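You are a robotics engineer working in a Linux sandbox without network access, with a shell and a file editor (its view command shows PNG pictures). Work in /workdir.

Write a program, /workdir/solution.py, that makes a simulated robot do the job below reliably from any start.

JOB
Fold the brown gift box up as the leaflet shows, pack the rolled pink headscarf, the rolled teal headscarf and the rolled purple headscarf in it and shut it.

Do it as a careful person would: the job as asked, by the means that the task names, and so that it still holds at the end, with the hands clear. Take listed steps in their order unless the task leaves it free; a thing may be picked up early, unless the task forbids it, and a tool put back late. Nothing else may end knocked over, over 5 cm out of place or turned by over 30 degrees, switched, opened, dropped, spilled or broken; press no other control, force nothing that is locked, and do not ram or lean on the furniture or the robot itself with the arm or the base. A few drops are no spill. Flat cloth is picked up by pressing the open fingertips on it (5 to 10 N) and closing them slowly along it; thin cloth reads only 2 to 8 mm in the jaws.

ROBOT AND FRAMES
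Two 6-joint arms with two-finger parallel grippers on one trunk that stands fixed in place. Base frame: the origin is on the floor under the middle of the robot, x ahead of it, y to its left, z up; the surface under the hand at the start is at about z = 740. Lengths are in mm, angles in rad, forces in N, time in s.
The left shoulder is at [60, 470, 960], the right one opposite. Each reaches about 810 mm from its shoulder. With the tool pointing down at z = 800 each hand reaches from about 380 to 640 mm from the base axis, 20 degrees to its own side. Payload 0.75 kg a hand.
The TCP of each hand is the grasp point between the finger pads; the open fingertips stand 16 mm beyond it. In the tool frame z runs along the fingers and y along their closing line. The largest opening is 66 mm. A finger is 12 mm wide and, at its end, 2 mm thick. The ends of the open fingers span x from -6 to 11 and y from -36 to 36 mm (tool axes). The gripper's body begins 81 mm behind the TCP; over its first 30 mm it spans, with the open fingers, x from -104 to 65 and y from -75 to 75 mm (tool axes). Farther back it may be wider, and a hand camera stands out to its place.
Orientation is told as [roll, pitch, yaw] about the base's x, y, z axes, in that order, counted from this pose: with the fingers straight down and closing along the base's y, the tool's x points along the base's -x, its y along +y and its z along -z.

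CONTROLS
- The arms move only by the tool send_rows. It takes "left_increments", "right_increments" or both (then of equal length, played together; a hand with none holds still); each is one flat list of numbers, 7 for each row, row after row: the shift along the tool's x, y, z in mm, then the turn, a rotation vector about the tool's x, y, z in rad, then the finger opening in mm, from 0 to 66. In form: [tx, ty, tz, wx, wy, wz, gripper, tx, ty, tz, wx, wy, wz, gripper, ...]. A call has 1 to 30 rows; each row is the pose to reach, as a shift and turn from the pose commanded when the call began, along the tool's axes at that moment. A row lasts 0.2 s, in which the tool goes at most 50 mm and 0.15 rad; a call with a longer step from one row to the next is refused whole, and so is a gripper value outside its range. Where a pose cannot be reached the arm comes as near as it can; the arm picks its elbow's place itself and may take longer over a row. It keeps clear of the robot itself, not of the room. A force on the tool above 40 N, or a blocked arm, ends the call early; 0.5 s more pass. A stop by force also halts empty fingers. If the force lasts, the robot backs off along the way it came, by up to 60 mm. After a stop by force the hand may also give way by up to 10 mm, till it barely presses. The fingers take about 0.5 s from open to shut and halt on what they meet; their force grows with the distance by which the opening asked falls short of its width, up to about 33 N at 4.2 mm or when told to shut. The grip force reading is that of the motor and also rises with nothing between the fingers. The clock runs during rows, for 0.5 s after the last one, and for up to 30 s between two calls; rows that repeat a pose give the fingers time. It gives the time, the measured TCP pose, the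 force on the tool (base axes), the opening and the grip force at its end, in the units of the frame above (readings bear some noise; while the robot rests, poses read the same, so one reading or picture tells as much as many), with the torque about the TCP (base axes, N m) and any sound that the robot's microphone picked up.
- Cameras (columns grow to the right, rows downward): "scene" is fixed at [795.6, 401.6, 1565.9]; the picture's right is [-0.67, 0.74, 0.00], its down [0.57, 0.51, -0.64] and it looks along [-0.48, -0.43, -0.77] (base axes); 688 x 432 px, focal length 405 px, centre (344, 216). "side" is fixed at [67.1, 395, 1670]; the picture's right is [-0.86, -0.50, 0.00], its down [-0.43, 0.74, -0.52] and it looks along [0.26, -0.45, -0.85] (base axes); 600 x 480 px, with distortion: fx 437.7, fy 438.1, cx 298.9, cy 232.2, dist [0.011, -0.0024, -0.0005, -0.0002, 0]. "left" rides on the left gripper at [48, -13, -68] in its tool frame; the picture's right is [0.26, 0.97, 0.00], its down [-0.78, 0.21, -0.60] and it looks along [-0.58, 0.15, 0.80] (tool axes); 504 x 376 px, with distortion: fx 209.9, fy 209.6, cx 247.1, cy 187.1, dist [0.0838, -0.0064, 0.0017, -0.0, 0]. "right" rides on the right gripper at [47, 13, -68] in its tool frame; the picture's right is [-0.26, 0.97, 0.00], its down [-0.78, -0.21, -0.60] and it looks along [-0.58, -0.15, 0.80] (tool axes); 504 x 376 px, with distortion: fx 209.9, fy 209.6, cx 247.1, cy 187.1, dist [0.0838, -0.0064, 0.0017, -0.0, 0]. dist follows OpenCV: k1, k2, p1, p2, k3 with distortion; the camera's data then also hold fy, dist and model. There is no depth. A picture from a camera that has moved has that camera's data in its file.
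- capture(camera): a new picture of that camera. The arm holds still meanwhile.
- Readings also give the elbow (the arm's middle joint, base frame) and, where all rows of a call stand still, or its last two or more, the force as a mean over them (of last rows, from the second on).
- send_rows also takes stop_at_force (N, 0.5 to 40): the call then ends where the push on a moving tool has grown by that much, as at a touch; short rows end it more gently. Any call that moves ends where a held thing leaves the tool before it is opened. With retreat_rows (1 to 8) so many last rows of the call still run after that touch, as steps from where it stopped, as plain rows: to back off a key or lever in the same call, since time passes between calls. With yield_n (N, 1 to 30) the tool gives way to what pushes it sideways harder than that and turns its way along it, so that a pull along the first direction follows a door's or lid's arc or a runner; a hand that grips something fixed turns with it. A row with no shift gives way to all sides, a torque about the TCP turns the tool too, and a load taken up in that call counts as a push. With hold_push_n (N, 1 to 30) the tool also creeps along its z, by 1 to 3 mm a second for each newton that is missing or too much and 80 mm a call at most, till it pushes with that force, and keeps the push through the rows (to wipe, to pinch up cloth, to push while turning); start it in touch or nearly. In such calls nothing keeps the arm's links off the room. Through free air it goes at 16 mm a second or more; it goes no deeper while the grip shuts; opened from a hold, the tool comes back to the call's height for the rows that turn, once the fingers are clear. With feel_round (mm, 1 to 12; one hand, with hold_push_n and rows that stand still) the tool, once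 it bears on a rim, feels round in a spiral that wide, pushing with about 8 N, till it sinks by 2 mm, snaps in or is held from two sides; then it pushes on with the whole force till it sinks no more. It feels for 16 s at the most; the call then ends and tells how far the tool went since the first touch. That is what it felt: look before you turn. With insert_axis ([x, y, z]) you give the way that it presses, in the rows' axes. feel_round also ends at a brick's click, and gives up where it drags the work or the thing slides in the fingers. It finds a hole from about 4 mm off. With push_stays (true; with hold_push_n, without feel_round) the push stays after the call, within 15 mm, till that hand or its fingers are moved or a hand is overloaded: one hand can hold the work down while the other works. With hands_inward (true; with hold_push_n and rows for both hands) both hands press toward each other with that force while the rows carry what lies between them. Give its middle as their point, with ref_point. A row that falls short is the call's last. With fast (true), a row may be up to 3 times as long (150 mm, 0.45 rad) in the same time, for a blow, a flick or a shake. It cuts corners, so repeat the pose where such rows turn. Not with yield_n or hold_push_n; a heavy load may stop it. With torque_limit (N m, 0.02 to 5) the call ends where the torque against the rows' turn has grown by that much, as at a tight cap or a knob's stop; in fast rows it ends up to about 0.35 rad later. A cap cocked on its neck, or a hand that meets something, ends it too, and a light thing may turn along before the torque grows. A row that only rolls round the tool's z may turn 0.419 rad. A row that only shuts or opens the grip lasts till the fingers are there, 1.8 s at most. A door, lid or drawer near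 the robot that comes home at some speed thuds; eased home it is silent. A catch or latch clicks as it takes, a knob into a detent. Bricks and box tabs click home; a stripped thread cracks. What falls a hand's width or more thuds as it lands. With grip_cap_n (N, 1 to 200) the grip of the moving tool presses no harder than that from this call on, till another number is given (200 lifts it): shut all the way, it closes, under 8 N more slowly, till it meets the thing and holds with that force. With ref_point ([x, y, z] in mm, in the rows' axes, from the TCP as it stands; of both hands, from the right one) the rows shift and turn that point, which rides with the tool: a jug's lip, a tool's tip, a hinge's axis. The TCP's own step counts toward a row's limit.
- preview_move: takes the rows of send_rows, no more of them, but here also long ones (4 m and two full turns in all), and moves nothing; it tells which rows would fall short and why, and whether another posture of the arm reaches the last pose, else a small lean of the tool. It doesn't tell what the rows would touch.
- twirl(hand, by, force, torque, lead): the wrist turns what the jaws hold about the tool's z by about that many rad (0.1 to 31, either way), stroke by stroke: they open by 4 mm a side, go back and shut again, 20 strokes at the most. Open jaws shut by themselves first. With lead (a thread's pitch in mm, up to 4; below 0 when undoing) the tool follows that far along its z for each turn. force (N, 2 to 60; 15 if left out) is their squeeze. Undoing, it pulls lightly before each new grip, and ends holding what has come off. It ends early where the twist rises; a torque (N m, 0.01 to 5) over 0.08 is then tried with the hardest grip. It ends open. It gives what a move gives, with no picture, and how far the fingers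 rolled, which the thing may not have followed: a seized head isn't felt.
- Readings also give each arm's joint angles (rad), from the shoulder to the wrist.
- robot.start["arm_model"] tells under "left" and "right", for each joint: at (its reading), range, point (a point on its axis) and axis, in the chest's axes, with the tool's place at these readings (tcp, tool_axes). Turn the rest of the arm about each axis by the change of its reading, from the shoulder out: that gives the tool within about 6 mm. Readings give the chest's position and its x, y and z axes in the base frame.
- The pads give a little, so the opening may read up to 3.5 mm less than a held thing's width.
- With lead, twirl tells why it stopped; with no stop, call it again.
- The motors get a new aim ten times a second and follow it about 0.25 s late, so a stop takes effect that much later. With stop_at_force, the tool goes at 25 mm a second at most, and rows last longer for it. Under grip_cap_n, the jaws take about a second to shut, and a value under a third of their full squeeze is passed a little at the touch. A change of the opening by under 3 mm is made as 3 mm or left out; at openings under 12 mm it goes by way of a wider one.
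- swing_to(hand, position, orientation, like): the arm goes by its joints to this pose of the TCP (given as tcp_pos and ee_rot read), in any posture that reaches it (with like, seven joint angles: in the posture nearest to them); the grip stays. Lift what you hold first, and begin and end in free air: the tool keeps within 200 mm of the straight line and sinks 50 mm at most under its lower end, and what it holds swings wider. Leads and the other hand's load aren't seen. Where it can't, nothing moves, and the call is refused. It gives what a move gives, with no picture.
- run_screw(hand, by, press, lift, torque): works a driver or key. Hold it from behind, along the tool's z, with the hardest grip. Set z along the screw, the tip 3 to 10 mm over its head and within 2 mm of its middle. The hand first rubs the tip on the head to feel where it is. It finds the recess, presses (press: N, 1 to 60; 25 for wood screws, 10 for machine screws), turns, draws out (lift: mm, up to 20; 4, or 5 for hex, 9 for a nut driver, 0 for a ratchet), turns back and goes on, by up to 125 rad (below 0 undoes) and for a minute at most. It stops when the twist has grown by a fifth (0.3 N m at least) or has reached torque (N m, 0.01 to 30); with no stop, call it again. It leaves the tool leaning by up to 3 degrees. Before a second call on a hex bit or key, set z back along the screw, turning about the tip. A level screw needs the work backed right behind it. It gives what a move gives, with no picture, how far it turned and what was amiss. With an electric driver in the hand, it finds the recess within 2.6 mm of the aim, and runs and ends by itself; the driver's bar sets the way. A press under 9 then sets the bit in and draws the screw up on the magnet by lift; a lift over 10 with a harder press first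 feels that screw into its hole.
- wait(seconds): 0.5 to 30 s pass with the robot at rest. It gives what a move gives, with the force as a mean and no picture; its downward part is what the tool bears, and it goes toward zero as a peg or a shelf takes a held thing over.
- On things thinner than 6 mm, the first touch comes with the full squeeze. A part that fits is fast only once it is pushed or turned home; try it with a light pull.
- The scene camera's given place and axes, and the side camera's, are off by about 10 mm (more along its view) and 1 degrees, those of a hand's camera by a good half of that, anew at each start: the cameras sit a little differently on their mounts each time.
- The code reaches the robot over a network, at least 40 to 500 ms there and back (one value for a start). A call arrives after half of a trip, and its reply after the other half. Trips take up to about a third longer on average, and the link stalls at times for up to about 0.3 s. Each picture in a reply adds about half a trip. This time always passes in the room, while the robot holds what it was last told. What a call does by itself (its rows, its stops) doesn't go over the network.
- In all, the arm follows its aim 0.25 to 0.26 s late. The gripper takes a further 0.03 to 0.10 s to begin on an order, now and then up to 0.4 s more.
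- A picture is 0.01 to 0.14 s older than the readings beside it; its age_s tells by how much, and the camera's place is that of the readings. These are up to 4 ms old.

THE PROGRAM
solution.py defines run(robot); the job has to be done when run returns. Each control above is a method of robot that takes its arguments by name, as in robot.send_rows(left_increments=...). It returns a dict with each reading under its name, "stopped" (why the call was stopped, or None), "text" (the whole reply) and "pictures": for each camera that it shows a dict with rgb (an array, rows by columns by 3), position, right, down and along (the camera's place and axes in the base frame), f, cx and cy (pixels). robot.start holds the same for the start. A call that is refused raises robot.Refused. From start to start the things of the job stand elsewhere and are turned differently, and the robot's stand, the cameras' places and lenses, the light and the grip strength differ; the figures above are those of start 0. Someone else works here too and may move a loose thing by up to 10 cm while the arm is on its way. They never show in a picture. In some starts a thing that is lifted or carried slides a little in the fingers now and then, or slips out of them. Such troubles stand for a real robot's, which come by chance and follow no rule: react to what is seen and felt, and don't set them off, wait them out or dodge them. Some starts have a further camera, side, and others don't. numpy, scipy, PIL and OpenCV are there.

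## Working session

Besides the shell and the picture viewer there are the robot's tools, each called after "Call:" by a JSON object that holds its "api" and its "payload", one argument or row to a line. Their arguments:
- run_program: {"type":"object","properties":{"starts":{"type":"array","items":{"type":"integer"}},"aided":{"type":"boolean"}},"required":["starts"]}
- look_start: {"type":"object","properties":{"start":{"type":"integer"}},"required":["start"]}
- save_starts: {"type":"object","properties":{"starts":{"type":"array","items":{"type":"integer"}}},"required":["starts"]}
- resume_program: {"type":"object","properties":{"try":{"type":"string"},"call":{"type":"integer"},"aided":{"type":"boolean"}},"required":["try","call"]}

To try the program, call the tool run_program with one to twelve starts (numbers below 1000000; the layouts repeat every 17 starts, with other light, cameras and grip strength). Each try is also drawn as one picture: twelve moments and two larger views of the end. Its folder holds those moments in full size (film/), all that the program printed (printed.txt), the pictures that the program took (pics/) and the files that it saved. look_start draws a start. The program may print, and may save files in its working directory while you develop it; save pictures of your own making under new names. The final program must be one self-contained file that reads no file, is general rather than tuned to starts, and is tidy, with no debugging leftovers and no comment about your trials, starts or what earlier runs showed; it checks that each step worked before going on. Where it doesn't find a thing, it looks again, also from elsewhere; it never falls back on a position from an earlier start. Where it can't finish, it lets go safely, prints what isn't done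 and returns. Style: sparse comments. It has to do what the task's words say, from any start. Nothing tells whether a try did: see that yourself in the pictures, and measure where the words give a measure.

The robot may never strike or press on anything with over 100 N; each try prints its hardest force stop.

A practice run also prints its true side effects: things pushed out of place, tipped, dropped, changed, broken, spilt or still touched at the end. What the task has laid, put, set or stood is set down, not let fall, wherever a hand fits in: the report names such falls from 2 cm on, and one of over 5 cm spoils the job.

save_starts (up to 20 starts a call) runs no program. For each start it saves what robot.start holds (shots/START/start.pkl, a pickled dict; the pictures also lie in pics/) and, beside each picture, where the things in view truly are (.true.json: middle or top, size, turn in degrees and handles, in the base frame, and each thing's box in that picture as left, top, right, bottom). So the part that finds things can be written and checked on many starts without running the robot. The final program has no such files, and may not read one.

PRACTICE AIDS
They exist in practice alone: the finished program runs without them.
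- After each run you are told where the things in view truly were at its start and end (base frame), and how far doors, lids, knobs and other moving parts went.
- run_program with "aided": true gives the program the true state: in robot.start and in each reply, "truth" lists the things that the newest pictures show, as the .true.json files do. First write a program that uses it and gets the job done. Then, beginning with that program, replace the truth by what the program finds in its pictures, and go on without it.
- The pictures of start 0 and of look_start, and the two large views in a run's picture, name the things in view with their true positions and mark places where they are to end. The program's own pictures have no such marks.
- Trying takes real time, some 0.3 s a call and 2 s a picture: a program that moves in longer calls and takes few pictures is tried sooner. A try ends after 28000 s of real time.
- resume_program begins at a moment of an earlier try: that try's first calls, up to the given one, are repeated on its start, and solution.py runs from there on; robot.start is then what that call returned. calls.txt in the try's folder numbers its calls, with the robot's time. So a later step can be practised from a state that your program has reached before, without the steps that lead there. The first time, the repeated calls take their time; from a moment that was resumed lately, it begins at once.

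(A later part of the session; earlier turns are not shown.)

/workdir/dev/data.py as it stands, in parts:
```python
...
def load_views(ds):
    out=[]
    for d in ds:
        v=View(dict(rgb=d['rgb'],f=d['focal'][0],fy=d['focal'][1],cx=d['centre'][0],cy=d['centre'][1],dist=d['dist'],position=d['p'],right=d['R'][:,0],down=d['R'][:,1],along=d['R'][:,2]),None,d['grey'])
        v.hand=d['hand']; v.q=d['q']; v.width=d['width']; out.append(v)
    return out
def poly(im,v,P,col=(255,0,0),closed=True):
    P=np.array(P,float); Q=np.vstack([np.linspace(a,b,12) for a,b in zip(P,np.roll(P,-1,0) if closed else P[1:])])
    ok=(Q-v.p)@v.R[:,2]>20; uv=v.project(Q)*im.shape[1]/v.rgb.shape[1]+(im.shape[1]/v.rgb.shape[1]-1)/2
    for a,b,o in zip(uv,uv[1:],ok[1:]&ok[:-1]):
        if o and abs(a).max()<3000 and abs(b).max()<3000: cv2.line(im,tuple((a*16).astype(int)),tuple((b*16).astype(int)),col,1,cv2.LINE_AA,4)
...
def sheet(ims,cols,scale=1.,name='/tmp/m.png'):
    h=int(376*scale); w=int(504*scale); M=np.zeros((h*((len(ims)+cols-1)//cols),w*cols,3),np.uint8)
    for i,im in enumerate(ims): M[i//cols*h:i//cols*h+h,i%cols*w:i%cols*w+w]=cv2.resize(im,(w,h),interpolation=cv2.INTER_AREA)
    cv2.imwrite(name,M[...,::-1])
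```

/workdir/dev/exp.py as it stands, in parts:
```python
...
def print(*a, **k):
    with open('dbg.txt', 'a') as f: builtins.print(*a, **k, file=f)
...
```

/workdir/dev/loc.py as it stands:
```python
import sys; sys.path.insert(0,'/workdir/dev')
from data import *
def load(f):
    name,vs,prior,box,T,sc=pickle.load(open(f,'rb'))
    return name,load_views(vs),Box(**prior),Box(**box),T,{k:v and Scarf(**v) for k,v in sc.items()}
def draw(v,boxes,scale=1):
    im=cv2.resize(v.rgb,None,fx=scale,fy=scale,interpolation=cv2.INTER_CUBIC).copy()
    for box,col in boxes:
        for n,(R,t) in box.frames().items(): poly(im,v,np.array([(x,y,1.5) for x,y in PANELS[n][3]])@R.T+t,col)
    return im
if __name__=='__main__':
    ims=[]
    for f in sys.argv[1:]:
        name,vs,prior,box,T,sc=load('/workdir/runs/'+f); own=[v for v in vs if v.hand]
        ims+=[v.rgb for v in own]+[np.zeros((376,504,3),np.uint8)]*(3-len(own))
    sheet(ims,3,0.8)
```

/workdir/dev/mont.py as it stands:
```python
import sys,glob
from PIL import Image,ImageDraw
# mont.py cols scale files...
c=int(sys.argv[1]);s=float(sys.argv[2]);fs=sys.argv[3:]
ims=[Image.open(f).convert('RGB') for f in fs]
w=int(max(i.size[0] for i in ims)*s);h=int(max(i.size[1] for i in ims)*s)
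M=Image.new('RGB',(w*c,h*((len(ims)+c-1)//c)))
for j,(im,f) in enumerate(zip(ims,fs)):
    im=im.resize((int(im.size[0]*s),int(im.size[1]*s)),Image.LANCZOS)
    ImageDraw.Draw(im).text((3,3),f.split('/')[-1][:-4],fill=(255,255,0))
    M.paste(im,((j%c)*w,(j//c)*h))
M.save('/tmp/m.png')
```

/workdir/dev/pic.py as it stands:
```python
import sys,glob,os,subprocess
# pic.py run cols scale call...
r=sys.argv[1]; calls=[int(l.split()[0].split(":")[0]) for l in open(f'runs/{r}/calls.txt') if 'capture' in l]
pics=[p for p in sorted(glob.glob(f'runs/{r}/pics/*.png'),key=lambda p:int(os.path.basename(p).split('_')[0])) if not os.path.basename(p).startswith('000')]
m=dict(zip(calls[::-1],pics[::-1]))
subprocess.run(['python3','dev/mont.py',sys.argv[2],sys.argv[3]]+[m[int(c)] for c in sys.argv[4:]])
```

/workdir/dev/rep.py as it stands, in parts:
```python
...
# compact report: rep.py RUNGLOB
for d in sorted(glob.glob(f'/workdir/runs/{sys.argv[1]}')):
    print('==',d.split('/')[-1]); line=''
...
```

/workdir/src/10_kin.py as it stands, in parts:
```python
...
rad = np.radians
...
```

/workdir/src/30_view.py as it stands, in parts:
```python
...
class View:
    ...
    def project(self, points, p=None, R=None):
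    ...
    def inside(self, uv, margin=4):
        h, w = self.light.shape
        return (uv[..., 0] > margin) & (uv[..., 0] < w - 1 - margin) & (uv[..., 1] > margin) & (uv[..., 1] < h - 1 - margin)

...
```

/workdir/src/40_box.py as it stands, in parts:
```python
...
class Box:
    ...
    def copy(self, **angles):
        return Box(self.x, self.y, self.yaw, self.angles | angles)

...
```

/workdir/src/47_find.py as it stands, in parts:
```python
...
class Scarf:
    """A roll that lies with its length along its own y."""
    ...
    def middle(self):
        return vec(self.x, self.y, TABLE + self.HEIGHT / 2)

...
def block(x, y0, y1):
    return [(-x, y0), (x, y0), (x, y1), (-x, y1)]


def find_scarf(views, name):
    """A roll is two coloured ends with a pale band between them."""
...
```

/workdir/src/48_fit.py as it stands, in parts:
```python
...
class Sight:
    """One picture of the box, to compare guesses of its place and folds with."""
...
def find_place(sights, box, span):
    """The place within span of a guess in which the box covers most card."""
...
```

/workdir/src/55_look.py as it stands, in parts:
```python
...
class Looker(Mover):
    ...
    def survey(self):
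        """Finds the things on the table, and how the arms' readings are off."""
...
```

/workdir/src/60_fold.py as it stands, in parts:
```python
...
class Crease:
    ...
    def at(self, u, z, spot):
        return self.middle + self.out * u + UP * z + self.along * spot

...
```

View /tmp/m.png

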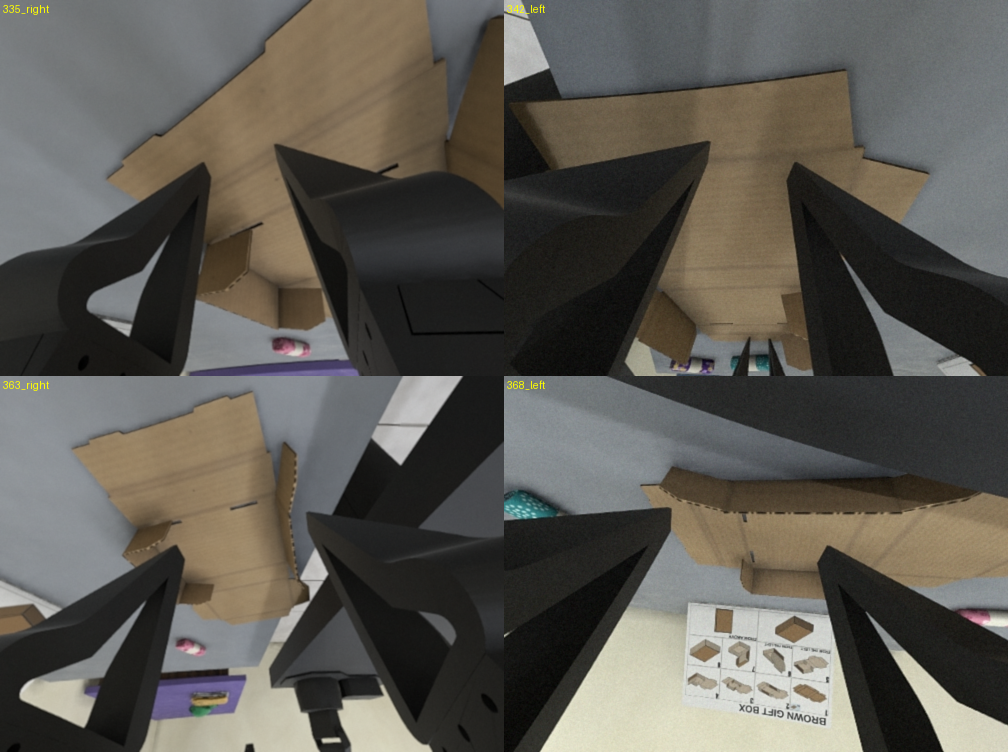

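```bash
cd /workdir; for r in 054_start6 054_start5 054_start9; do for n in $(grep dragged runs/$r/dbg.txt | awk '{print $1}'); do echo "== $r $(grep "^  $n dragged" runs/$r/dbg.txt | cut -c1-70)"; awk -v n=$n '$1>=n-7 && $1<n' runs/$r/log.txt | sed -E 's/ w[0-9.]+ g[0-9]+//g; s/ t[0-9]+//' | cut -c1-170; done; done | head -75
```

```text
== 054_start6   253 dragged to [392.  -5.   0.] lag [ 1.6 -2.4 -3.1 -2.3] [381.0, -4
246 l tip[250.9 153.  745.2] m0.9 o4 F[-0.3  1.1 14.6] q5=0.51 | r tip[ 433.9 -139.1  744.1] m1.4 o16 F[-3.6 -1.8 21.6] q5=0.84 
247 l tip[268.5 159.3 745.4] m22.1 o28 F[-11.9  -3.4  22. ] q5=0.61 | r tip[ 429.4 -146.4  745. ] m10.4 o17 F[ 6.1  5.1 13.3] q5=0.80 
248 l tip[311.  176.2 745.1] m37.2 o25 F[-11.8  -1.9  18.3] q5=0.74 | r tip[ 420.  -150.2  744.2] m12.4 o20 F[ 6.4  1.9 14.3] q5=0.76 
249 l tip[350.5 186.3 745.2] m40.5 o23 F[-11.6   0.3  20.1] q5=0.87 | r tip[ 411.1 -152.   744.7] m12.4 o21 F[ 7.   2.9 15.2] q5=0.71 
250 l tip[388.2 193.4 744.9] m42.0 o21 F[-11.1   1.   16.3] q5=1.00 | r tip[ 402.  -152.1  743.8] m12.9 o21 F[ 7.7  1.2 14.5] q5=0.69 
251 l tip[425.7 195.9 745.1] m42.9 o17 F[-9.6  2.5 16.5] q5=1.15 | r tip[ 393.2 -149.2  744.3] m13.0 o22 F[ 7.   0.3 14.1] q5=0.66 
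252 l tip[425.9 195.5 744.6] m4.0 o24 F[ 5.   3.9 13.6] q5=1.15 | r tip[ 393.3 -148.7  744.8] m3.2 o20 F[-4.2  0.  22.3] q5=0.67 
== 054_start6   396 dragged to [398. -25.   4.] lag [ 2.  -3.  -0.   0.1] [396.0, -2
390 l tip[338.6 255.2 744.2] m24.6 o1 F[0.7 0.8 3. ] q5=0.46 | r tip[ 383.8 -153.1  745.1] m2.2 o13 F[ 1.7  1.7 12.9] q5=0.71 
391 l tip[338.6 254.8 744.1] m0.7 o7 F[ 1.2  1.9 14.1] q5=0.46 | r tip[ 383.1 -153.6  744.7] m2.1 o12 F[ 2.1  2.  13. ] q5=0.71 
392 l tip[363.  249.9 743.4] m25.1 o10 F[-13.    6.6  26.8] q5=0.54 | r tip[ 396.7 -159.9  744.9] m13.2 o28 F[-8.8  1.3 24. ] q5=0.74 
393 l tip[379.6 242.9 743.5] m12.5 o7 F[-8.6  5.  14.6] q5=0.56 | r tip[ 404.4 -164.8  744.4] m2.8 o30 F[-10.6   2.   22.3] q5=0.74 
394 l tip[380.9 242.4 744.1] m2.3 o11 F[3.9 2.4 9.8] q5=0.55 | r tip[ 405.  -165.5  744.4] m6.0 o32 F[-6.8  6.3 18.6] q5=0.74 
395 l tip[378.8 241.3 744.1] m0.5 o15 F[ 3.9  1.1 11.2] q5=0.55 | r tip[ 406.7 -166.8  744.5] m4.0 o33 F[-7.6  6.5 16.1] q5=0.74 
== 054_start6   618 dragged to [398. -25.   0.] lag [-2.1  1.2  0.9  0.7] [401.0, -2
612 l tip[370.5 245.6 744.4] m24.3 o3 F[ 1.6 -1.   1.4] q5=0.53 | r tip[ 397.  -111.8  744.3] m2.4 o14 F[-2.2  0.4 17.7] q5=0.80 
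613 l tip[370.5 246.3 744. ] m1.1 o7 F[ 1. -2. 10.] q5=0.53 | r tip[ 397.  -111.8  744.3] m2.4 o14 F[-2.   0.9 17.1] q5=0.80 
614 l tip[370.3 246.6 743.7] m1.5 o10 F[ 1.   0.4 13.8] q5=0.53 | r tip[ 397.1 -111.9  744.2] m2.3 o14 F[-1.8 -0.2 18.9] q5=0.80 
615 l tip[388.  241.1 744.1] m18.6 o14 F[-12.2   3.5  26.3] q5=0.60 | r tip[ 400.6 -119.2  744.3] m8.1 o23 F[ 1.2  7.8 13.3] q5=0.78 
616 l tip[392.  241.3 743.5] m2.3 o17 F[-13.2   3.2  24. ] q5=0.61 | r tip[ 400.1 -119.8  744.3] m3.5 o23 F[ 4.1 -2.3 18.2] q5=0.78 
617 l tip[396.6 241.5 743.7] m1.2 o18 F[-11.9   2.6  19.5] q5=0.61 | r tip[ 400.5 -119.3  744.6] m2.6 o22 F[-0.1 -7.1 22. ] q5=0.79 
== 054_start6   784 dragged to [386. -65.   0.] lag [ 0.2 -2.  -6.7 -5.2] [394.0, -5
777 l tip[397.9 242.  743.3] m1.5 o21 F[ 2.8 -1.9 14.2] q5=0.58 | r tip[401.  -59.  744.5] m1.3 o23 F[-0.1  2.3 12.5] q5=0.91 
778 l tip[397.6 227.7 743.4] m14.8 o35 F[-0.2 13.  28.6] q5=0.60 | r tip[394.3 -80.7 744.6] m22.2 o32 F[ 4.5  7.9 13.8] q5=0.84 
779 l tip[392.5 208.6 743.6] m11.5 o35 F[ 1.5 11.8 25.1] q5=0.60 | r tip[ 385.9 -100.3  744.2] m19.5 o31 F[ 3.6  7.5 15.4] q5=0.81 
780 l tip[391.8 207.8 743.6] m8.3 o40 F[ 7.6  9.7 18.8] q5=0.60 | r tip[ 386.4 -100.5  744.6] m1.1 o28 F[-0.5  0.1 20.7] q5=0.80 
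781 l tip[391.4 207.4 743.6] m7.7 o42 F[ 9.6 11.1 17.9] q5=0.60 | r tip[ 386.4 -100.8  744.5] m1.3 o29 F[-2.3 -2.2 22. ] q5=0.80 
782 l tip[379.5 194.4 743.9] m10.8 o31 F[ 6.1  6.6 15.8] q5=0.60 | r tip[ 386.5 -100.7  744.5] m1.2 o25 F[-3.6 -4.8 21.6] q5=0.80 
783 l tip[392.7 207.3 743.8] m9.1 o27 F[-5.2 -4.1 14. ] q5=0.59 | r tip[386.  -98.  744.8] m2.4 o16 F[-1.4 -1.7 12.2] q5=0.79 
== 054_start6   815 dragged to [386. -65.   0.] lag [-0.5  0.5 -0.4 -1.6] [389.0, -6
808 l tip[287.8 369.3 976.7] m3.3 o2 F[ 2.2 -0.6 -0.3] q5=1.29 | r tip[393.4 -90.6 744.7] m0.2 o29 F[-1.2 -0.3 17.4] q5=0.84 
809 l tip[394.9 209.7 766.8] m313.4 o4 F[-2.2  0.9  1.3] q5=0.67 | r tip[393.8 -90.6 745.2] m0.8 o30 F[-2.8 -1.2 17.2] q5=0.84 
810 l tip[396.2 211.7 768.2] m0.9 o5 F[ 3.4 -2.1 -1.4] q5=0.67 | r tip[393.8 -91.1 744.1] m1.0 o29 F[-1.6 -1.  18. ] q5=0.84 
812 l tip[394.5 213.1 744.3] m24.7 o7 F[-0.9  1.   4.1] q5=0.62 | r tip[393.6 -91.3 744.1] m1.0 o29 F[-0.8  0.1 16.5] q5=0.84 
813 l tip[394.1 212.5 743.4] m2.2 o17 F[-1.3  2.1 15.2] q5=0.61 | r tip[393.9 -91.  744.4] m0.9 o29 F[-0.5 -0.7 16.9] q5=0.84 
814 l tip[386.6 203.7 744.1] m12.1 o24 F[ 5.3  4.  11.9] q5=0.59 | r tip[ 386.5 -100.7  744.2] m12.2 o34 F[ 4.8  4.5 14.4] q5=0.81 
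== 054_start5   163 dragged to [368. -25.   0.] lag [ 2.5  1.9 -0.6  1.4] [365.0, -1
156 l tip[524.8 360.6 744. ] m1.3 o14 F[ 0.5 -0.6 17.5] q5=0.91 | r tip[368.1 -22.9 745. ] m0.6 o15 F[ 2.3 -0.2 14.8] q5=0.93 
157 l tip[501.7 347.7 744.7] m26.5 o35 F[ 9.6  4.9 19.7] q5=0.82 | r tip[362.7 -54.1 744.7] m34.6 o21 F[ 1.1  7.7 12.7] q5=0.87 
158 l tip[463.4 319.4 744.3] m37.7 o34 F[ 9.   6.5 18.3] q5=0.72 | r tip[363.9 -93.  745.2] m42.2 o19 F[ 0.   6.8 13.1] q5=0.81 
159 l tip[422.8 285.6 744.5] m44.8 o29 F[ 8.1  6.6 18.3] q5=0.64 | r tip[ 363.4 -128.5  745.1] m41.3 o18 F[ 0.6  6.4 13.3] q5=0.77 
160 l tip[383.8 254.  744.4] m47.9 o26 F[ 7.6  6.6 18. ] q5=0.57 | r tip[ 362.1 -161.3  744.8] m39.1 o18 F[ 0.6  6.3 12.6] q5=0.73 
161 l tip[369.9 240.8 744.6] m17.8 o23 F[ 6.2  5.9 17.6] q5=0.56 | r tip[ 362.5 -172.3  745.3] m14.5 o18 F[ 0.9  5.5 13.5] q5=0.72 
162 l tip[370.5 241.  743.8] m1.7 o18 F[-2.2 -4.2 19.4] q5=0.56 | r tip[ 363.6 -172.4  744.6] m3.5 o13 F[-5.3 -2.6 23.8] q5=0.73 
== 054_start5   245 dragged to [398. -25.   0.] lag [ 2.8 -2.2 -0.6 -2.4] [387.0, -3
238 l tip[391.5 255.9 771.8] m284.5 o12 F[ 2.6 -1.6 -0.8] q5=0.70 | r tip[ 363.9 -153.4  745.1] m0.8 o8 F[-0.1  0.4 13.5] q5=0.68 
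239 l tip[386.6 257.3 769.5] m1.1 o3 F[0.2 0.3 0.2] q5=0.71 | r tip[ 363.9 -153.4  745.1] m0.8 o8 F[ 0.   0.4 13.4] q5=0.68 
241 l tip[387.3 257.6 745.6] m23.2 o3 F[0.4 0.2 1.6] q5=0.64 | r tip[ 363.9 -153.4  745.1] m0.8 o8 F[ 0.   0.6 12.8] q5=0.68 
242 l tip[387.4 258.3 744. ] m0.9 o8 F[-2.7  1.2 18.3] q5=0.64 | r tip[ 364.2 -153.2  745.1] m0.7 o8 F[ 0.8  0.8 10.7] q5=0.68 
243 l tip[395.  251.5 743.9] m11.2 o12 F[-8.2  8.7 21. ] q5=0.66 | r tip[ 381.9 -159.8  745.1] m18.9 o26 F[-10.4   1.4  21.4] q5=0.72 
244 l tip[398.8 244.5 743.7] m4.8 o14 F[-5.2  8.  17.8] q5=0.66 | r tip[ 394.9 -167.9  744.7] m7.6 o27 F[-8.5  3.6 17.4] q5=0.73 
== 054_start5   322 dragged to [392.  -5.   0.] lag [-2.1  1.8 -0.9  0.2] [386.0, -1
315 l tip[230.3  27.5 914.9] m2.2 o8 F[-0.3  1.5  0. ] q5=1.12 | r tip[ 392.5 -166.4  745. ] m1.2 o9 F[-1.5 -1.6 15.7] q5=0.72 
316 l tip[407.4 245.8 770.6] m322.6 o3 F[ 1.1 -0.2  1.3] q5=0.74 | r tip[ 392.6 -165.9  745.4] m1.3 o10 F[-2.6 -1.9 16.3] q5=0.72 
317 l tip[403.3 246.4 769.5] m0.9 o4 F[ 0.6 -0.4  0.8] q5=0.75 | r tip[ 392.6 -165.9  745.4] m1.3 o10 F[-2.8 -1.  16.2] q5=0.72 
319 l tip[403.6 245.5 746.2] m22.5 o4 F[-0.7  0.3 -0.1] q5=0.69 | r tip[ 392.6 -165.9  745.4] m1.3 o10 F[-3.5 -1.6 16.7] q5=0.72 
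320 l tip[403.9 245.5 744.1] m0.9 o14 F[-1.  -1.7 18.2] q5=0.68 | r tip[ 392.3 -166.2  744.5] m1.3 o9 F[-1.  -0.7 15.6] q5=0.72 
321 l tip[393.1 261.8 744. ] m19.4 o14 F[ 3.2 -6.  11. ] q5=0.64 | r tip[ 394.  -151.9  744.9] m14.7 o21 F[-2.9 -9.3 22.6] q5=0.74 
== 054_start5   499 dragged to [392.  -5.  -8.] lag [-2.9  0.3  0.3 -0.1] [386.0, -1
492 l tip[391.1 263.4 769.7] m2.1 o2 F[ 2.2 -1.2 -1.8] q5=0.71 | r tip[ 400.8 -148.6  744.5] m2.2 o24 F[ 1.6  0.3 19. ] q5=0.75 
494 l tip[391.9 262.7 744.6] m24.2 o7 F[0.1 1.1 4.3] q5=0.64 | r tip[ 400.8 -148.6  744.5] m2.2 o24 F[ 1.2  0.3 16.6] q5=0.75 
495 l tip[391.8 263.1 744.4] m2.1 o15 F[ 2.4 -2.8  5.9] q5=0.64 | r tip[ 400.8 -148.6  744.5] m2.2 o24 F[ 0.7 -0.1 17.8] q5=0.75 
496 l tip[391.4 263.4 744.1] m1.8 o19 F[ 0.9 -1.5 12.3] q5=0.64 | r tip[ 401.2 -148.4  744.6] m2.3 o25 F[ 2.2 -0.5 17.2] q5=0.75 
497 l tip[407.8 262.1 744. ] m16.9 o24 F[-15.4   5.2  31.7] q5=0.72 | r tip[ 389.6 -150.7  744.4] m11.6 o33 F[ 7.7 -1.  14.6] q5=0.71 
498 l tip[428.7 259.6 744.6] m16.7 o19 F[-12.1   4.7  22.3] q5=0.76 | r tip[ 374.9 -149.   744.8] m9.8 o34 F[ 8.7 -1.2 14.7] q5=0.67 
== 054_start9   200 dragged to [386. -25.   8.] lag [ 0.7 -0.9 -0.3 -2.3] [376.0, -2
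193 l tip[351.8 198.5 768.6] m0.8 o12 F[ 1.6 -1.4 -1.6] q5=0.64 | r tip[ 281.3 -206.5  744.4] m1.2 o9 F[-1.2  3.1 17.3] q5=0.49 
195 l tip[351.4 199.8 743.9] m24.9 o3 F[ 0.  -1.3  3.3] q5=0.57 | r tip[ 281.7 -206.3  744.5] m1.2 o9 F[-1.1  2.5 14.7] q5=0.49 
196 l tip[351.4 199.8 743.5] m1.5 o5 F[-0.7  1.4 12.7] q5=0.57 | r tip[ 281.7 -206.3  744.5] m1.2 o9 F[ 0.3  3.3 15.7] q5=0.49 
197 l tip[351.2 217.1 743.3] m21.2 o13 F[ 2.2 -6.5 10.4] q5=0.54 | r tip[ 316.2 -194.8  744.4] m37.2 o15 F[-13.4  -4.1  27.4] q5=0.59 
198 l tip[350.6 232.8 743.5] m22.1 o14 F[ 2.9 -6.1 11.1] q5=0.50 | r tip[ 366.5 -180.6  745.2] m49.2 o14 F[-11.3  -3.5  20.3] q5=0.72 
199 l tip[349.9 242.  743.6] m15.3 o14 F[ 2.  -5.2 13.2] q5=0.48 | r tip[ 404.7 -168.1  744.5] m40.6 o14 F[-10.5  -4.6  17.4] q5=0.83 
== 054_start9   352 dragged to [350. -25.   0.] lag [-0.2 -0.6 -0.4 -0.8] [353.0, -2
345 l tip[341.8 241.6 743.3] m2.0 o6 F[-0.6 -0.6 13.9] q5=0.52 | r tip[ 411.6 -167.3  744.3] m2.5 o9 F[ 2.7  2.  13.9] q5=0.78 
```

```bash
cd /workdir; python3 dev/rep.py '054_start5' | cut -c1-330 | head -24; python3 dev/rep.py '054_start9' | cut -c1-330; cat > dev/showcon.py <<'E'
from loc import *
ims=[]
for f in sys.argv[1:]:
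    vs,b=pickle.load(open('/workdir/runs/'+f,'rb')); v=load_views(vs)[0]; b=Box(**b); s=Sight(v); g=find_place([s],b,32)
    ims+=[draw(v,[(b,(0,255,0)),(g,(255,0,0))]), cv2.resize(np.repeat(((s.votes+1)*127).astype(np.uint8)[...,None],3,2),(504,376))]
sheet(ims,2,1)
E
cd dev; python3 showcon.py 054_start5/con0516.pkl 054_start9/con0728.pkl
```

```text
== 054_start5
gauge [ 5.8 10.8  1.3] pi [-35.2 -18.  -88.2] te [ 4.9 -1.3  3.2] pu [ 4.3 -3.4  5.1] leaf [664.1 145.3] 13
 |s0
  raising the far side: the headscarf is not in the fingers
 87:side+=0 > 177:base(mv 5,17,-3) 200:side+=11 230:side+=77 |s1 > 259:base 277:side-=11 308:side-=81(ERR [3.2, -1.1, -0.2]) |s2 > 336:base 370:fe+=86(mv -8,1,-1) |s3 ~391 411:be+=88 |s4 448:fe-=82(ERR [3.1, -1.2, -0.1]) |s5 484:be-=82 |s6 > 513:base confirm 516 0.06 [  6.  -64.    7.9]
  creasing the wall top: the box has moved
 530:top0 confirm 533 0.04 [  0.  -68.    8.6]
  creasing the wall top: the box has moved
 547:top0 confirm 550 0.04 [  0.  -60.   11.5]
  creasing the wall top: the box has moved
 564:top0 confirm 567 0.04 [  2.  -64.    7.9]
  creasing the wall top: the box has moved
 581:top0 confirm 584 0.04 [  6.  -62.    7.9]
  creasing the wall top: the box has moved
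 598:top0(ERR [3.2, -2.0, -0.2]) confirm 601 0.05 [ 12.  -62.    1.4]
  creasing the wall top: the box has moved
 615:top0 confirm 618 0.04 [  0.  -70.   12.2]
  creasing the wall top: the box has moved
 632:top0
  GIVE UP creasing the wall top creasing the wall top failed
== 054_start9
gauge [5.6 2.  0.1] pi [-4.5  9.9  0.3] te [ 3.   1.8 -0.4] pu [-0.5 -3.6  2.1] leaf [512.8 -24.3] 4
 |s0 89:side+=9 121:side+=79 |s1
  raising the near side: the purple headscarf is not in sight
 186:side-=4{frontear-:(65,0)} > 215:base{frontear-:(65,0)} 236:side-=0
  raising the near side: the side- stayed flat
 253:side-=0 275:side-=21 305:side-=78 |s2 > 367:base(mv 9,-0,2) 403:fe+=82 |s3 438:be+=80(mv -7,0,-1) |s4 > 468:base 502:fe-=82 |s5 538:be-=80 |s6 > 572:base 594:top12 619:top50(mv -14,-1,-3) |s7 > 670:base 690:front28(sh 0.47)
  TROUBLE 706 ['stops so far: 1, the hardest at 40 N', 'stopped in row 1 (left hand): the force on the tool passed its limit at 40 N (the readings are
  rolling the front wall in: stopped in row 1 (left hand): the force on the tool passed its limit at 40 N (the readings are from after the sto
 725:front54 confirm 728 0.04 [ 82.   78.  -54.4]
  rolling the front wall in: the box has moved
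 743:front53 confirm 746 0.04 [ 80.   86.  -53.7]
  rolling the front wall in: the box has moved
 761:front53 confirm 764 0.05 [ 86.   80.  -55.2]
  rolling the front wall in: the box has moved
 779:front53 confirm 782 0.05 [ 80.   86.  -53.7]
  rolling the front wall in: the box has moved
 797:front53 confirm 800 0.04 [ 78.   86.  -52.3]
  rolling the front wall in: the box has moved
 815:front53 confirm 818 0.03 [ 82.  78. -53.] jam jam jam
  rolling the front wall in: the inner wall jammed
 871:front57
  GIVE UP rolling the front wall in rolling the front wall in failed
```

View /tmp/m.png

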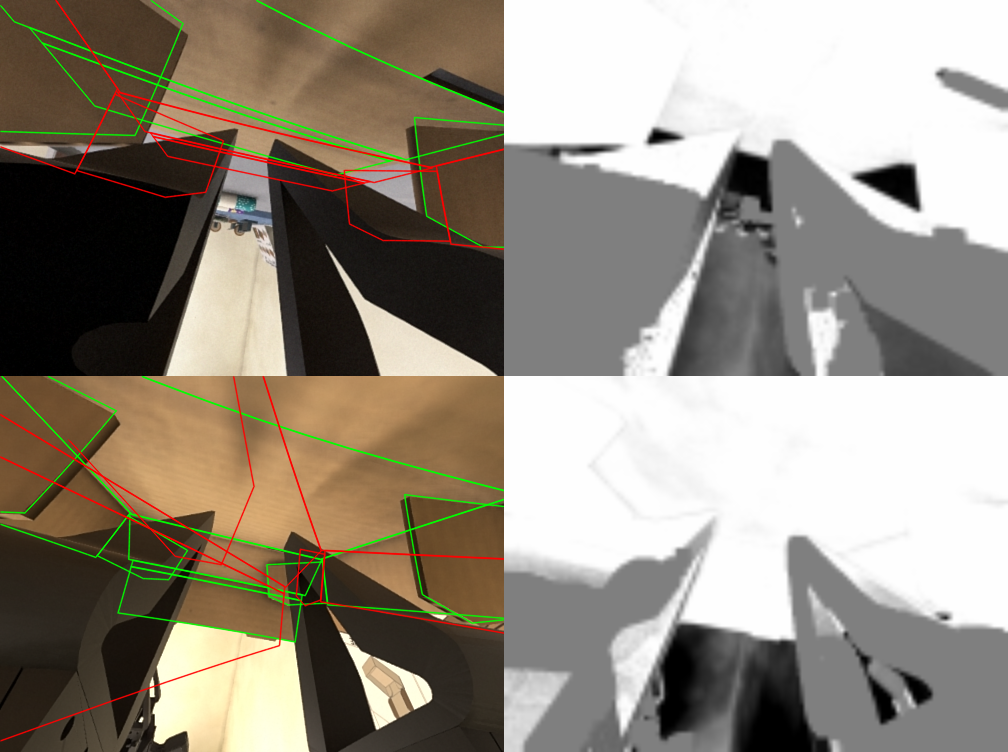

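```bash
cd /workdir; sed -n 1,12p runs/054_start5/dbg.txt | cut -c1-220; cat > dev/showsur.py <<'E'
from loc import *
vs,T,b=pickle.load(open('/workdir/runs/'+sys.argv[1]+'/survey.pkl','rb')); vs=load_views(vs); name=sys.argv[2]
t=T[f'rolled {name} headscarf']; print(t['centre'],t['yaw']); tr=Scarf(*t['centre'][:2],rad(t['yaw'])); ims=[]
for i,v in enumerate(vs):
    s=find_scarf([v],name); print(i,v.hand,s and (round(s.x),round(s.y),round(s.yaw*57.3)), round(np.linalg.norm(v.p-tr.middle)))
    uv=v.project(tr.middle[None])[0]
    if v.inside(uv[None])[0]:
        im=v.rgb.copy(); s and poly(im,v,s.at(np.array([(x,y,14) for x,y in block(21,-50,50)])))
        im=cv2.getRectSubPix(im,(168,125),tuple(map(float,uv))); im=cv2.resize(im,(504,376)); cv2.putText(im,str(i),(5,40),0,1.5,(255,255,0),3); ims.append(im)
sheet(ims,5,.45)
E
cd dev; python3 showsur.py 054_start5 pink | tr '\n' ';'
```

```text
  61 calib [0.8 0.8 1.1 0.7 0.5 0.5 0.7 0.4 0.6 0.6 0.3 0.6 1.4 1.4] [417.0, 102.0] -23.0  {}
gauge [ 5.8 10.8  1.3] pi [-35.2 -18.  -88.2] te [ 4.9 -1.3  3.2] pu [ 4.3 -3.4  5.1] leaf [664.1 145.3] 13
MARK s0 64
  71 grasp teal right [0, 0, -1] w21.6/0 g0 F[-2.3 -1.9  0.3] [417.0, 102.0] -23.0  {}
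raising the far side: the headscarf is not in the fingers
 L87 side+ 3v 0.78 [ 0.8 -0.7  0. ] {'side+': 0}  err [ 0.8 -0.9 -0.1] 
  99 grasp teal right [0, 0, -1] w41.4/0 g11 F[-1.1 -1.  -0.1] [417.0, 102.0] -23.0  {}
  106 carried w41.4/0 g12 F[ 0.  -0.9  1.3] [417.0, 102.0] -23.0  {}
  111 put w41.4/0 g12 F[-1.7  0.2  2.2] [417.0, 102.0] -23.0  {}
  126 grasp purple right [0, 0, -1] w41.4/0 g12 F[-1.2 -2.2  1.1] [417.0, 102.0] -23.0  {}
  133 carried w41.4/0 g12 F[ 1.4  0.2 -0.2] [417.0, 102.0] -23.0  {}
  137 put w41.4/0 g12 F[-0.7  0.6  8.3] [417.0, 102.0] -23.0  {}
[274.0, 485.0, 752.0] -68.0;0 left None 450;1 left None 334;2 left None 318;3 right None 695;4 right None 849;5 right None 886;6 left None 362;7 left None 379;8 left None 303;9 left None 387;10 left None 371;11 right (245, 478, 24) 537;12 right None 549;13 right None 542;14 right None 484;15 None None 1663;16 None (291, 491, -63) 1531;
```

View /tmp/m.png

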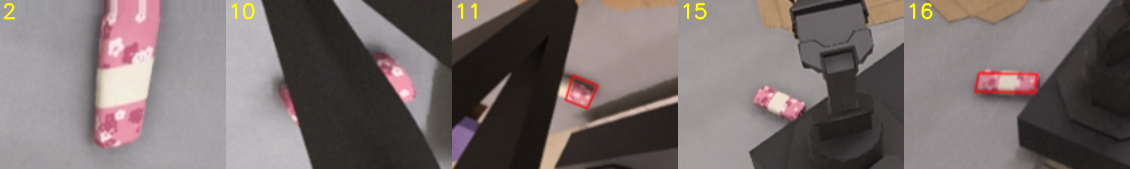

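```bash
cd /workdir; awk '$1>=65 && $1<=75' runs/054_start5/log.txt | sed -E 's/ l tip.*\| / /' | cut -c1-120; grep capture runs/054_start5/calls.txt | awk '$1>62 && $1<101 {print $1}' | tr '\n' ' '; python3 dev/pic.py 054_start5 4 .5 67 71 95 99 2>&1 | tail -1
```

```text
65 t125 r tip[ 414.8 -181.6  852.4] m261.9 o6 F[-2.6 -0.9 -0.1] w65.9 g0 q5=1.11 
66 t126 r tip[ 415.7 -181.1  851.2] m2.9 o4 F[-3.1 -1.8 -0.1] w65.9 g0 q5=1.13 
68 t129 r tip[ 432.4 -162.6  776.8] m75.9 o4 F[-2.6 -2.1  0.6] w65.9 g0 q5=1.00 
69 t131 r tip[ 432.2 -162.7  744.2] m31.3 o7 F[-1.2 -0.9  2.5] w65.9 g0 q5=0.93 
70 t133 r tip[ 432.8 -161.6  744.4] m2.1 o3 F[-2.3 -1.9  0.3] w21.6 g0 q5=0.95 
72 t135 r tip[ 432.6 -163.3  752.1] m8.8 o5 F[ 2.   2.  -2.1] w0.0 g0 q5=0.95 
73 t136 r tip[ 431.5 -161.1  752.1] m1.9 o3 F[2.  1.7 0.1] w65.9 g0 q5=0.95 
74 t137 r tip[ 430.9 -161.6  751.6] m1.4 o2 F[ 1.2  1.2 -0.3] w65.9 g0 q5=0.95 
75 t138 r tip[ 429.1 -163.1  747.4] m4.9 o5 F[-0.1  0.5  0.3] w65.9 g0 q5=0.95 
63 67 71 80 83 87 90 93 99 KeyError: 95
```

```bash
cd /workdir; python3 dev/pic.py 054_start5 4 .5 67 71 93 99 2>&1 | tail -1
```

```text
(no output)
```

View /tmp/m.png

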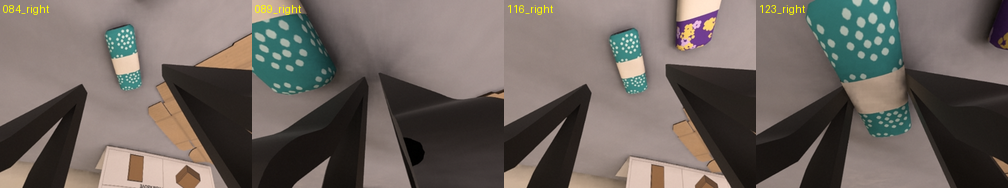

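```bash
cd /workdir; sed -n '/MARK s6/,/TROUBLE 706/p' runs/054_start9/dbg.txt | cut -c1-250; awk '$1>=691 && $1<=706' runs/054_start9/log.txt | sed -E 's/ t[0-9]+//; s/ g[0-9]+//g' | cut -c1-170;  sed -n '/confirm 818/,$p' runs/054_start9/dbg.txt | cut -c1-250
```

```text
MARK s6 539
  557 dragged to [374. -25.   4.] lag [-4.2  0.7  0.7  0.1] [371.0, -28.0] 4.0  {}
 L572 base 3v 0.61 [1.9 0.3 0.5] {}  err [-0.3  0.7  0.3] 
  578 sweep top right [-30. -15.  -1.  40.  20.  40.] -1 w14.0/14 g0 F[-0.4 -0.8 19.6] [370.0, -28.0] 4.0  {}
  587 poked tips [-4.7 43.6 37.  38.6] w41.6/40 g6 F[  2.  -12.1   5.3] d[-0.6  1. ] H[-2.1  7.5 21.7] [369.0, -27.0] 5.0  {'top': 34.9, 'inner': 14.9}
 L594 top 2v 0.61 [-1.6 -1.8  0.7] {'top': 12}  err [-0.2 -0.5  0.2] 
  602 top tips [-36.   62.3 -11.3  44.1] w30.2/30 g1 F[ 0.  -1.9  1.9] d[-0.8 -0.5] H[-0.5  1.6 21.6] [369.0, -27.0] 5.0  {'inner': 11.0, 'top': 97.5}
 L619 top 3v 0.68 [-14.   -0.6  -3.1] {'top': 50}  err [-0.1 -0.5  0. ] 
MARK s7 620
  627 grasp pink left [0, 0, 1] w41.3/0 g12 F[-1.8  0.1  1.5] [356.0, -28.0] 2.0  {}
  631 carried w41.3/0 g12 F[-0.3 -0.3 -2.5] [356.0, -28.0] 2.0  {}
  634 put w41.3/0 g12 F[-0.9  0.1  3.2] [356.0, -28.0] 2.0  {}
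  655 dragged to [374.  35.   0.] lag [-1.2  1.6  0.2  3.7] [369.0, 28.0] 0.0  {}
 L670 base 3v 0.60 [-0.1 -4.8  0.3] {}  err [-1.1  0.4  0. ] 
  683 pried tips [-22.2  83.9  24.4  36.6] w65.9/66 g0 F[ 2.7 -4.1 -3.6] d[-0.3 -0.8] H[-3.1 10.8 29.4] [370.0, 27.0] 0.0  {'front': 57.7}
 L690 front 2v 0.47 [ 0.8 -1.   0. ] {'front': 28, 'top': 47}  err [-1.  -0.6  0.2] 
  694 roll [ 0  0 -1] 1 w65.9/66 g0 F[-2.3 -1.9  1.4] d[-0.  -0.4] H[-3.2  2.9 30.6] [370.0, 26.0] 0.0  {}
  TROUBLE 706 ['stops so far: 1, the hardest at 40 N', 'stopped in row 1 (left hand): the force on the tool passed its limit at 40 N (the readings are from after the stop); the commanded pose is now the mea']
691 l tip[374.   71.  746.7] m1.1 o35 F[-3.4  3.5 31. ] w35.9 q5=0.57 | r tip[ 374.2 -106.   820.5] m128.8 o10 F[-2.9 -2.   0.9] w65.9 q5=0.73 
692 l tip[374.   71.  746.7] m1.1 o35 F[-2.3  3.2 31. ] w35.9 q5=0.57 | r tip[375.1 -70.1 778.5] m56.7 o11 F[-2.8 -1.6  1.5] w65.9 q5=0.68 
693 l tip[374.   71.  746.7] m1.1 o35 F[-3.2  2.9 30.6] w35.9 q5=0.57 | r tip[373.8 -58.4 777.2] m11.2 o12 F[-2.3 -1.9  1.4] w65.9 q5=0.67 
695 l tip[374.   71.  746.7] m1.1 o36 F[-2.3  6.3 30.9] w35.9 q5=0.57 | r tip[375.1 -54.  781.2] m4.0 o27 F[-0.6 -2.2 -2.9] w65.9 q5=0.67 
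696 l tip[374.1  70.9 746.8] m1.2 o35 F[-3.5  4.5 31.3] w35.9 q5=0.57 | r tip[374.9 -51.5 786.5] m2.6 o24 F[ 1.   0.7 -3.2] w65.9 q5=0.67 
697 l tip[373.8  70.8 746.9] m1.2 o35 F[-1.9  1.5 27.8] w35.9 q5=0.57 | r tip[375.  -49.8 790.5] m2.1 o27 F[ 0.  -2.  -2.7] w65.9 q5=0.66 
698 l tip[373.8  70.8 746.9] m1.2 o34 F[-2.6  3.2 30.5] w35.9 q5=0.57 | r tip[375.2 -48.5 792.2] m0.8 o30 F[-0.4 -1.4 -5.4] w65.9 q5=0.66 
699 l tip[373.8  70.8 746.9] m1.2 o35 F[-1.   2.7 29.3] w35.9 q5=0.57 | r tip[374.8 -47.3 793.6] m3.0 o25 F[-1.2 -2.9 -2.5] w65.9 q5=0.67 
700 l tip[374.1  70.9 746.8] m1.2 o35 F[-0.9  4.5 29.3] w35.9 q5=0.57 | r tip[374.6 -44.4 794.8] m0.8 o33 F[-1.5 -5.2 -3.4] w65.9 q5=0.66 
701 l tip[374.3  70.8 746.9] m1.2 o35 F[-1.9  5.8 29.4] w35.9 q5=0.57 | r tip[375.4 -42.8 796.7] m2.2 o33 F[-1.6 -5.  -2.2] w65.9 q5=0.66 
702 l tip[374.   71.  746.7] m1.1 o35 F[-0.9  6.5 29.2] w35.9 q5=0.57 | r tip[375.1 -38.7 798.4] m2.3 o27 F[-3.7 -6.4 -0.7] w65.9 q5=0.65 
703 l tip[374.   71.  746.7] m1.1 o37 F[ 0.8  5.5 29.9] w35.9 q5=0.57 | r tip[375.7 -34.  800.7] m3.1 o21 F[-3.8 -5.9 -1.1] w65.9 q5=0.65 
704 l tip[374.4  71.2 746.5] m1.3 o37 F[-0.3  5.2 30.2] w35.9 q5=0.56 | r tip[375.1 -28.3 802.2] m4.4 o20 F[-4.4 -6.6  1.6] w65.9 q5=0.65 
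705 l tip[374.4  71.2 746.5] m1.3 o38 F[ 1.   6.9 31.3] w35.9 q5=0.56 | r tip[375.7 -25.1 802. ] m3.3 o22 F[-4.7 -6.6 -0.1] w65.9 q5=0.64 
706 l tip[374.   70.6 747.8] m1.2 o39 F[-0.4  1.3  3.5] w36.2 q5=0.57 | r tip[376.6 -20.9 812.6] m10.1 o5 F[-2.4 -4.8  9.7] w48.3 q5=0.65 stopped in row 1 (left hand): th
  confirm 818 0.03 [ 82.  78. -53.]
  828 roll [ 0  0 -1] 1 w65.9/66 g0 F[-2.6 -3.3  1. ] d[ 0.6 -0.2] H[ 0.6  0.5 23.1] [371.0, 26.0] 0.0  {}
  844 jam w48.6/45 g10 F[-6.9 -4.3 28.6] d[0.7 0.1] H[ 4.1  2.8 26.5] [371.0, 26.0] 0.0  {'inner': -4.3, 'front': 100.3, 'front ear+': 132.4, 'front ear-': 125.9, 'side+': 70.8, 'side-': 68.1}
  849 jam w48.3/47 g7 F[-0.5  1.5 31.2] d[ 1. -0.] H[ 1.1 -0.3 24.7] [371.0, 26.0] 0.0  {'top': 36.9, 'front': 98.9, 'front ear+': 121.3, 'front ear-': 117.1, 'side+': 69.3, 'side-': 67.1}
  853 jam w48.6/45 g7 F[-4.  -0.1 27.7] d[0.5 0.3] H[ 1.2  6.  28.7] [371.0, 26.0] 0.0  {'inner': -2.8, 'top': 45.2, 'front': 97.0, 'front ear+': 115.8, 'front ear-': 115.7, 'side-': 68.2}
rolling the front wall in: the inner wall jammed
 L871 front 3v 0.66 [ 0.7 -1.   0.3] {'front': 57, 'side+': 71}  err [-0.1  0.5  0.1] 
GIVE UP rolling the front wall in rolling the front wall in failed
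```

```bash
cd /workdir; awk '$1>=829 && $1<=846' runs/054_start9/log.txt | sed -E 's/ t[0-9]+//; s/ l tip\S* *\S* *\S* m\S* o\S* (F\[[^]]*\]).*\| / \1 /' | cut -c1-120; python3 dev/pic.py 054_start9 2 1 828 844;  ls runs/054_start9/film
```

```text
829 F[ 2.1  1.3 26. ] r tip[375.1 -42.7 794.9] m5.0 o18 F[-1.4 -2.  -0.1] w65.9 g0 q5=0.66 
830 F[ 2.1  2.5 24.9] r tip[375.5 -38.5 798.2] m3.3 o18 F[-3.1 -2.4 -0.2] w65.9 g0 q5=0.66 
831 F[ 3.  -1.9 24. ] r tip[375.8 -36.8 798.9] m2.5 o19 F[-2.1 -4.  -0.7] w65.9 g0 q5=0.66 
832 F[ 1.   3.8 22.8] r tip[375.7 -34.  800.5] m2.8 o18 F[-3.1 -2.7  0. ] w65.9 g0 q5=0.66 
833 F[ 1.3  3.2 23.7] r tip[376.  -34.3 800.1] m0.5 o20 F[-3.  -3.7 -0.4] w65.9 g0 q5=0.65 
834 F[ 2.7  3.  24.2] r tip[377.2 -31.5 800.2] m2.0 o14 F[-3.3 -4.9  1.5] w65.9 g0 q5=0.65 
835 F[ 3.4  0.7 23. ] r tip[376.6 -28.8 800.8] m1.5 o21 F[-2.1 -4.8  0. ] w65.9 g0 q5=0.65 
836 F[ 0.5  7.5 25.8] r tip[377.3 -26.1 802.3] m1.3 o15 F[-3.6 -5.   2.2] w65.9 g0 q5=0.64 
837 F[ 2.7  2.9 24.1] r tip[377.4 -24.4 802.5] m1.1 o16 F[-2.7 -6.   2. ] w65.9 g0 q5=0.64 
838 F[ 4.   1.1 21.2] r tip[377.9 -22.5 813.2] m11.6 o7 F[-1.7 -1.8 11.1] w48.6 g8 q5=0.68 
839 F[ 1.6  2.5 24.2] r tip[377.8 -23.8 812.2] m13.9 o15 F[-1.5 -1.4 15.1] w48.6 g8 q5=0.68 
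840 F[ 0.7  3.  24.1] r tip[378.  -24.3 813.3] m14.7 o23 F[-2.  -1.6 22.4] w48.6 g8 q5=0.68 
841 F[ 1.3  0.6 26.1] r tip[378.4 -20.5 812.2] m15.3 o29 F[-6.  -5.  24.7] w48.3 g8 q5=0.67 
842 F[ 4.6  1.1 23. ] r tip[378.  -19.8 812.4] m18.8 o44 F[-3.9 -1.9 31.3] w48.3 g8 q5=0.67 
843 F[ 4.1  2.8 26.5] r tip[378.  -12.6 804.2] m22.0 o35 F[-6.9 -4.3 28.6] w48.6 g10 q5=0.67 
845 F[ 4.1  4.8 26. ] r tip[378.6 -13.9 805.8] m21.4 o18 F[-1.4  1.2 16.5] w48.6 g10 q5=0.68 
846 F[ 0.1 -0.4 24.5] r tip[378.2 -14.5 805.7] m21.1 o27 F[-1.5  2.9 21.1] w48.6 g10 q5=0.68 
00_0s.png
01_52s.png
02_99s.png
03_177s.png
04_274s.png
05_414s.png
06_613s.png
07_749s.png
08_909s.png
09_1129s.png
10_1335s.png
11_1635s.png
```

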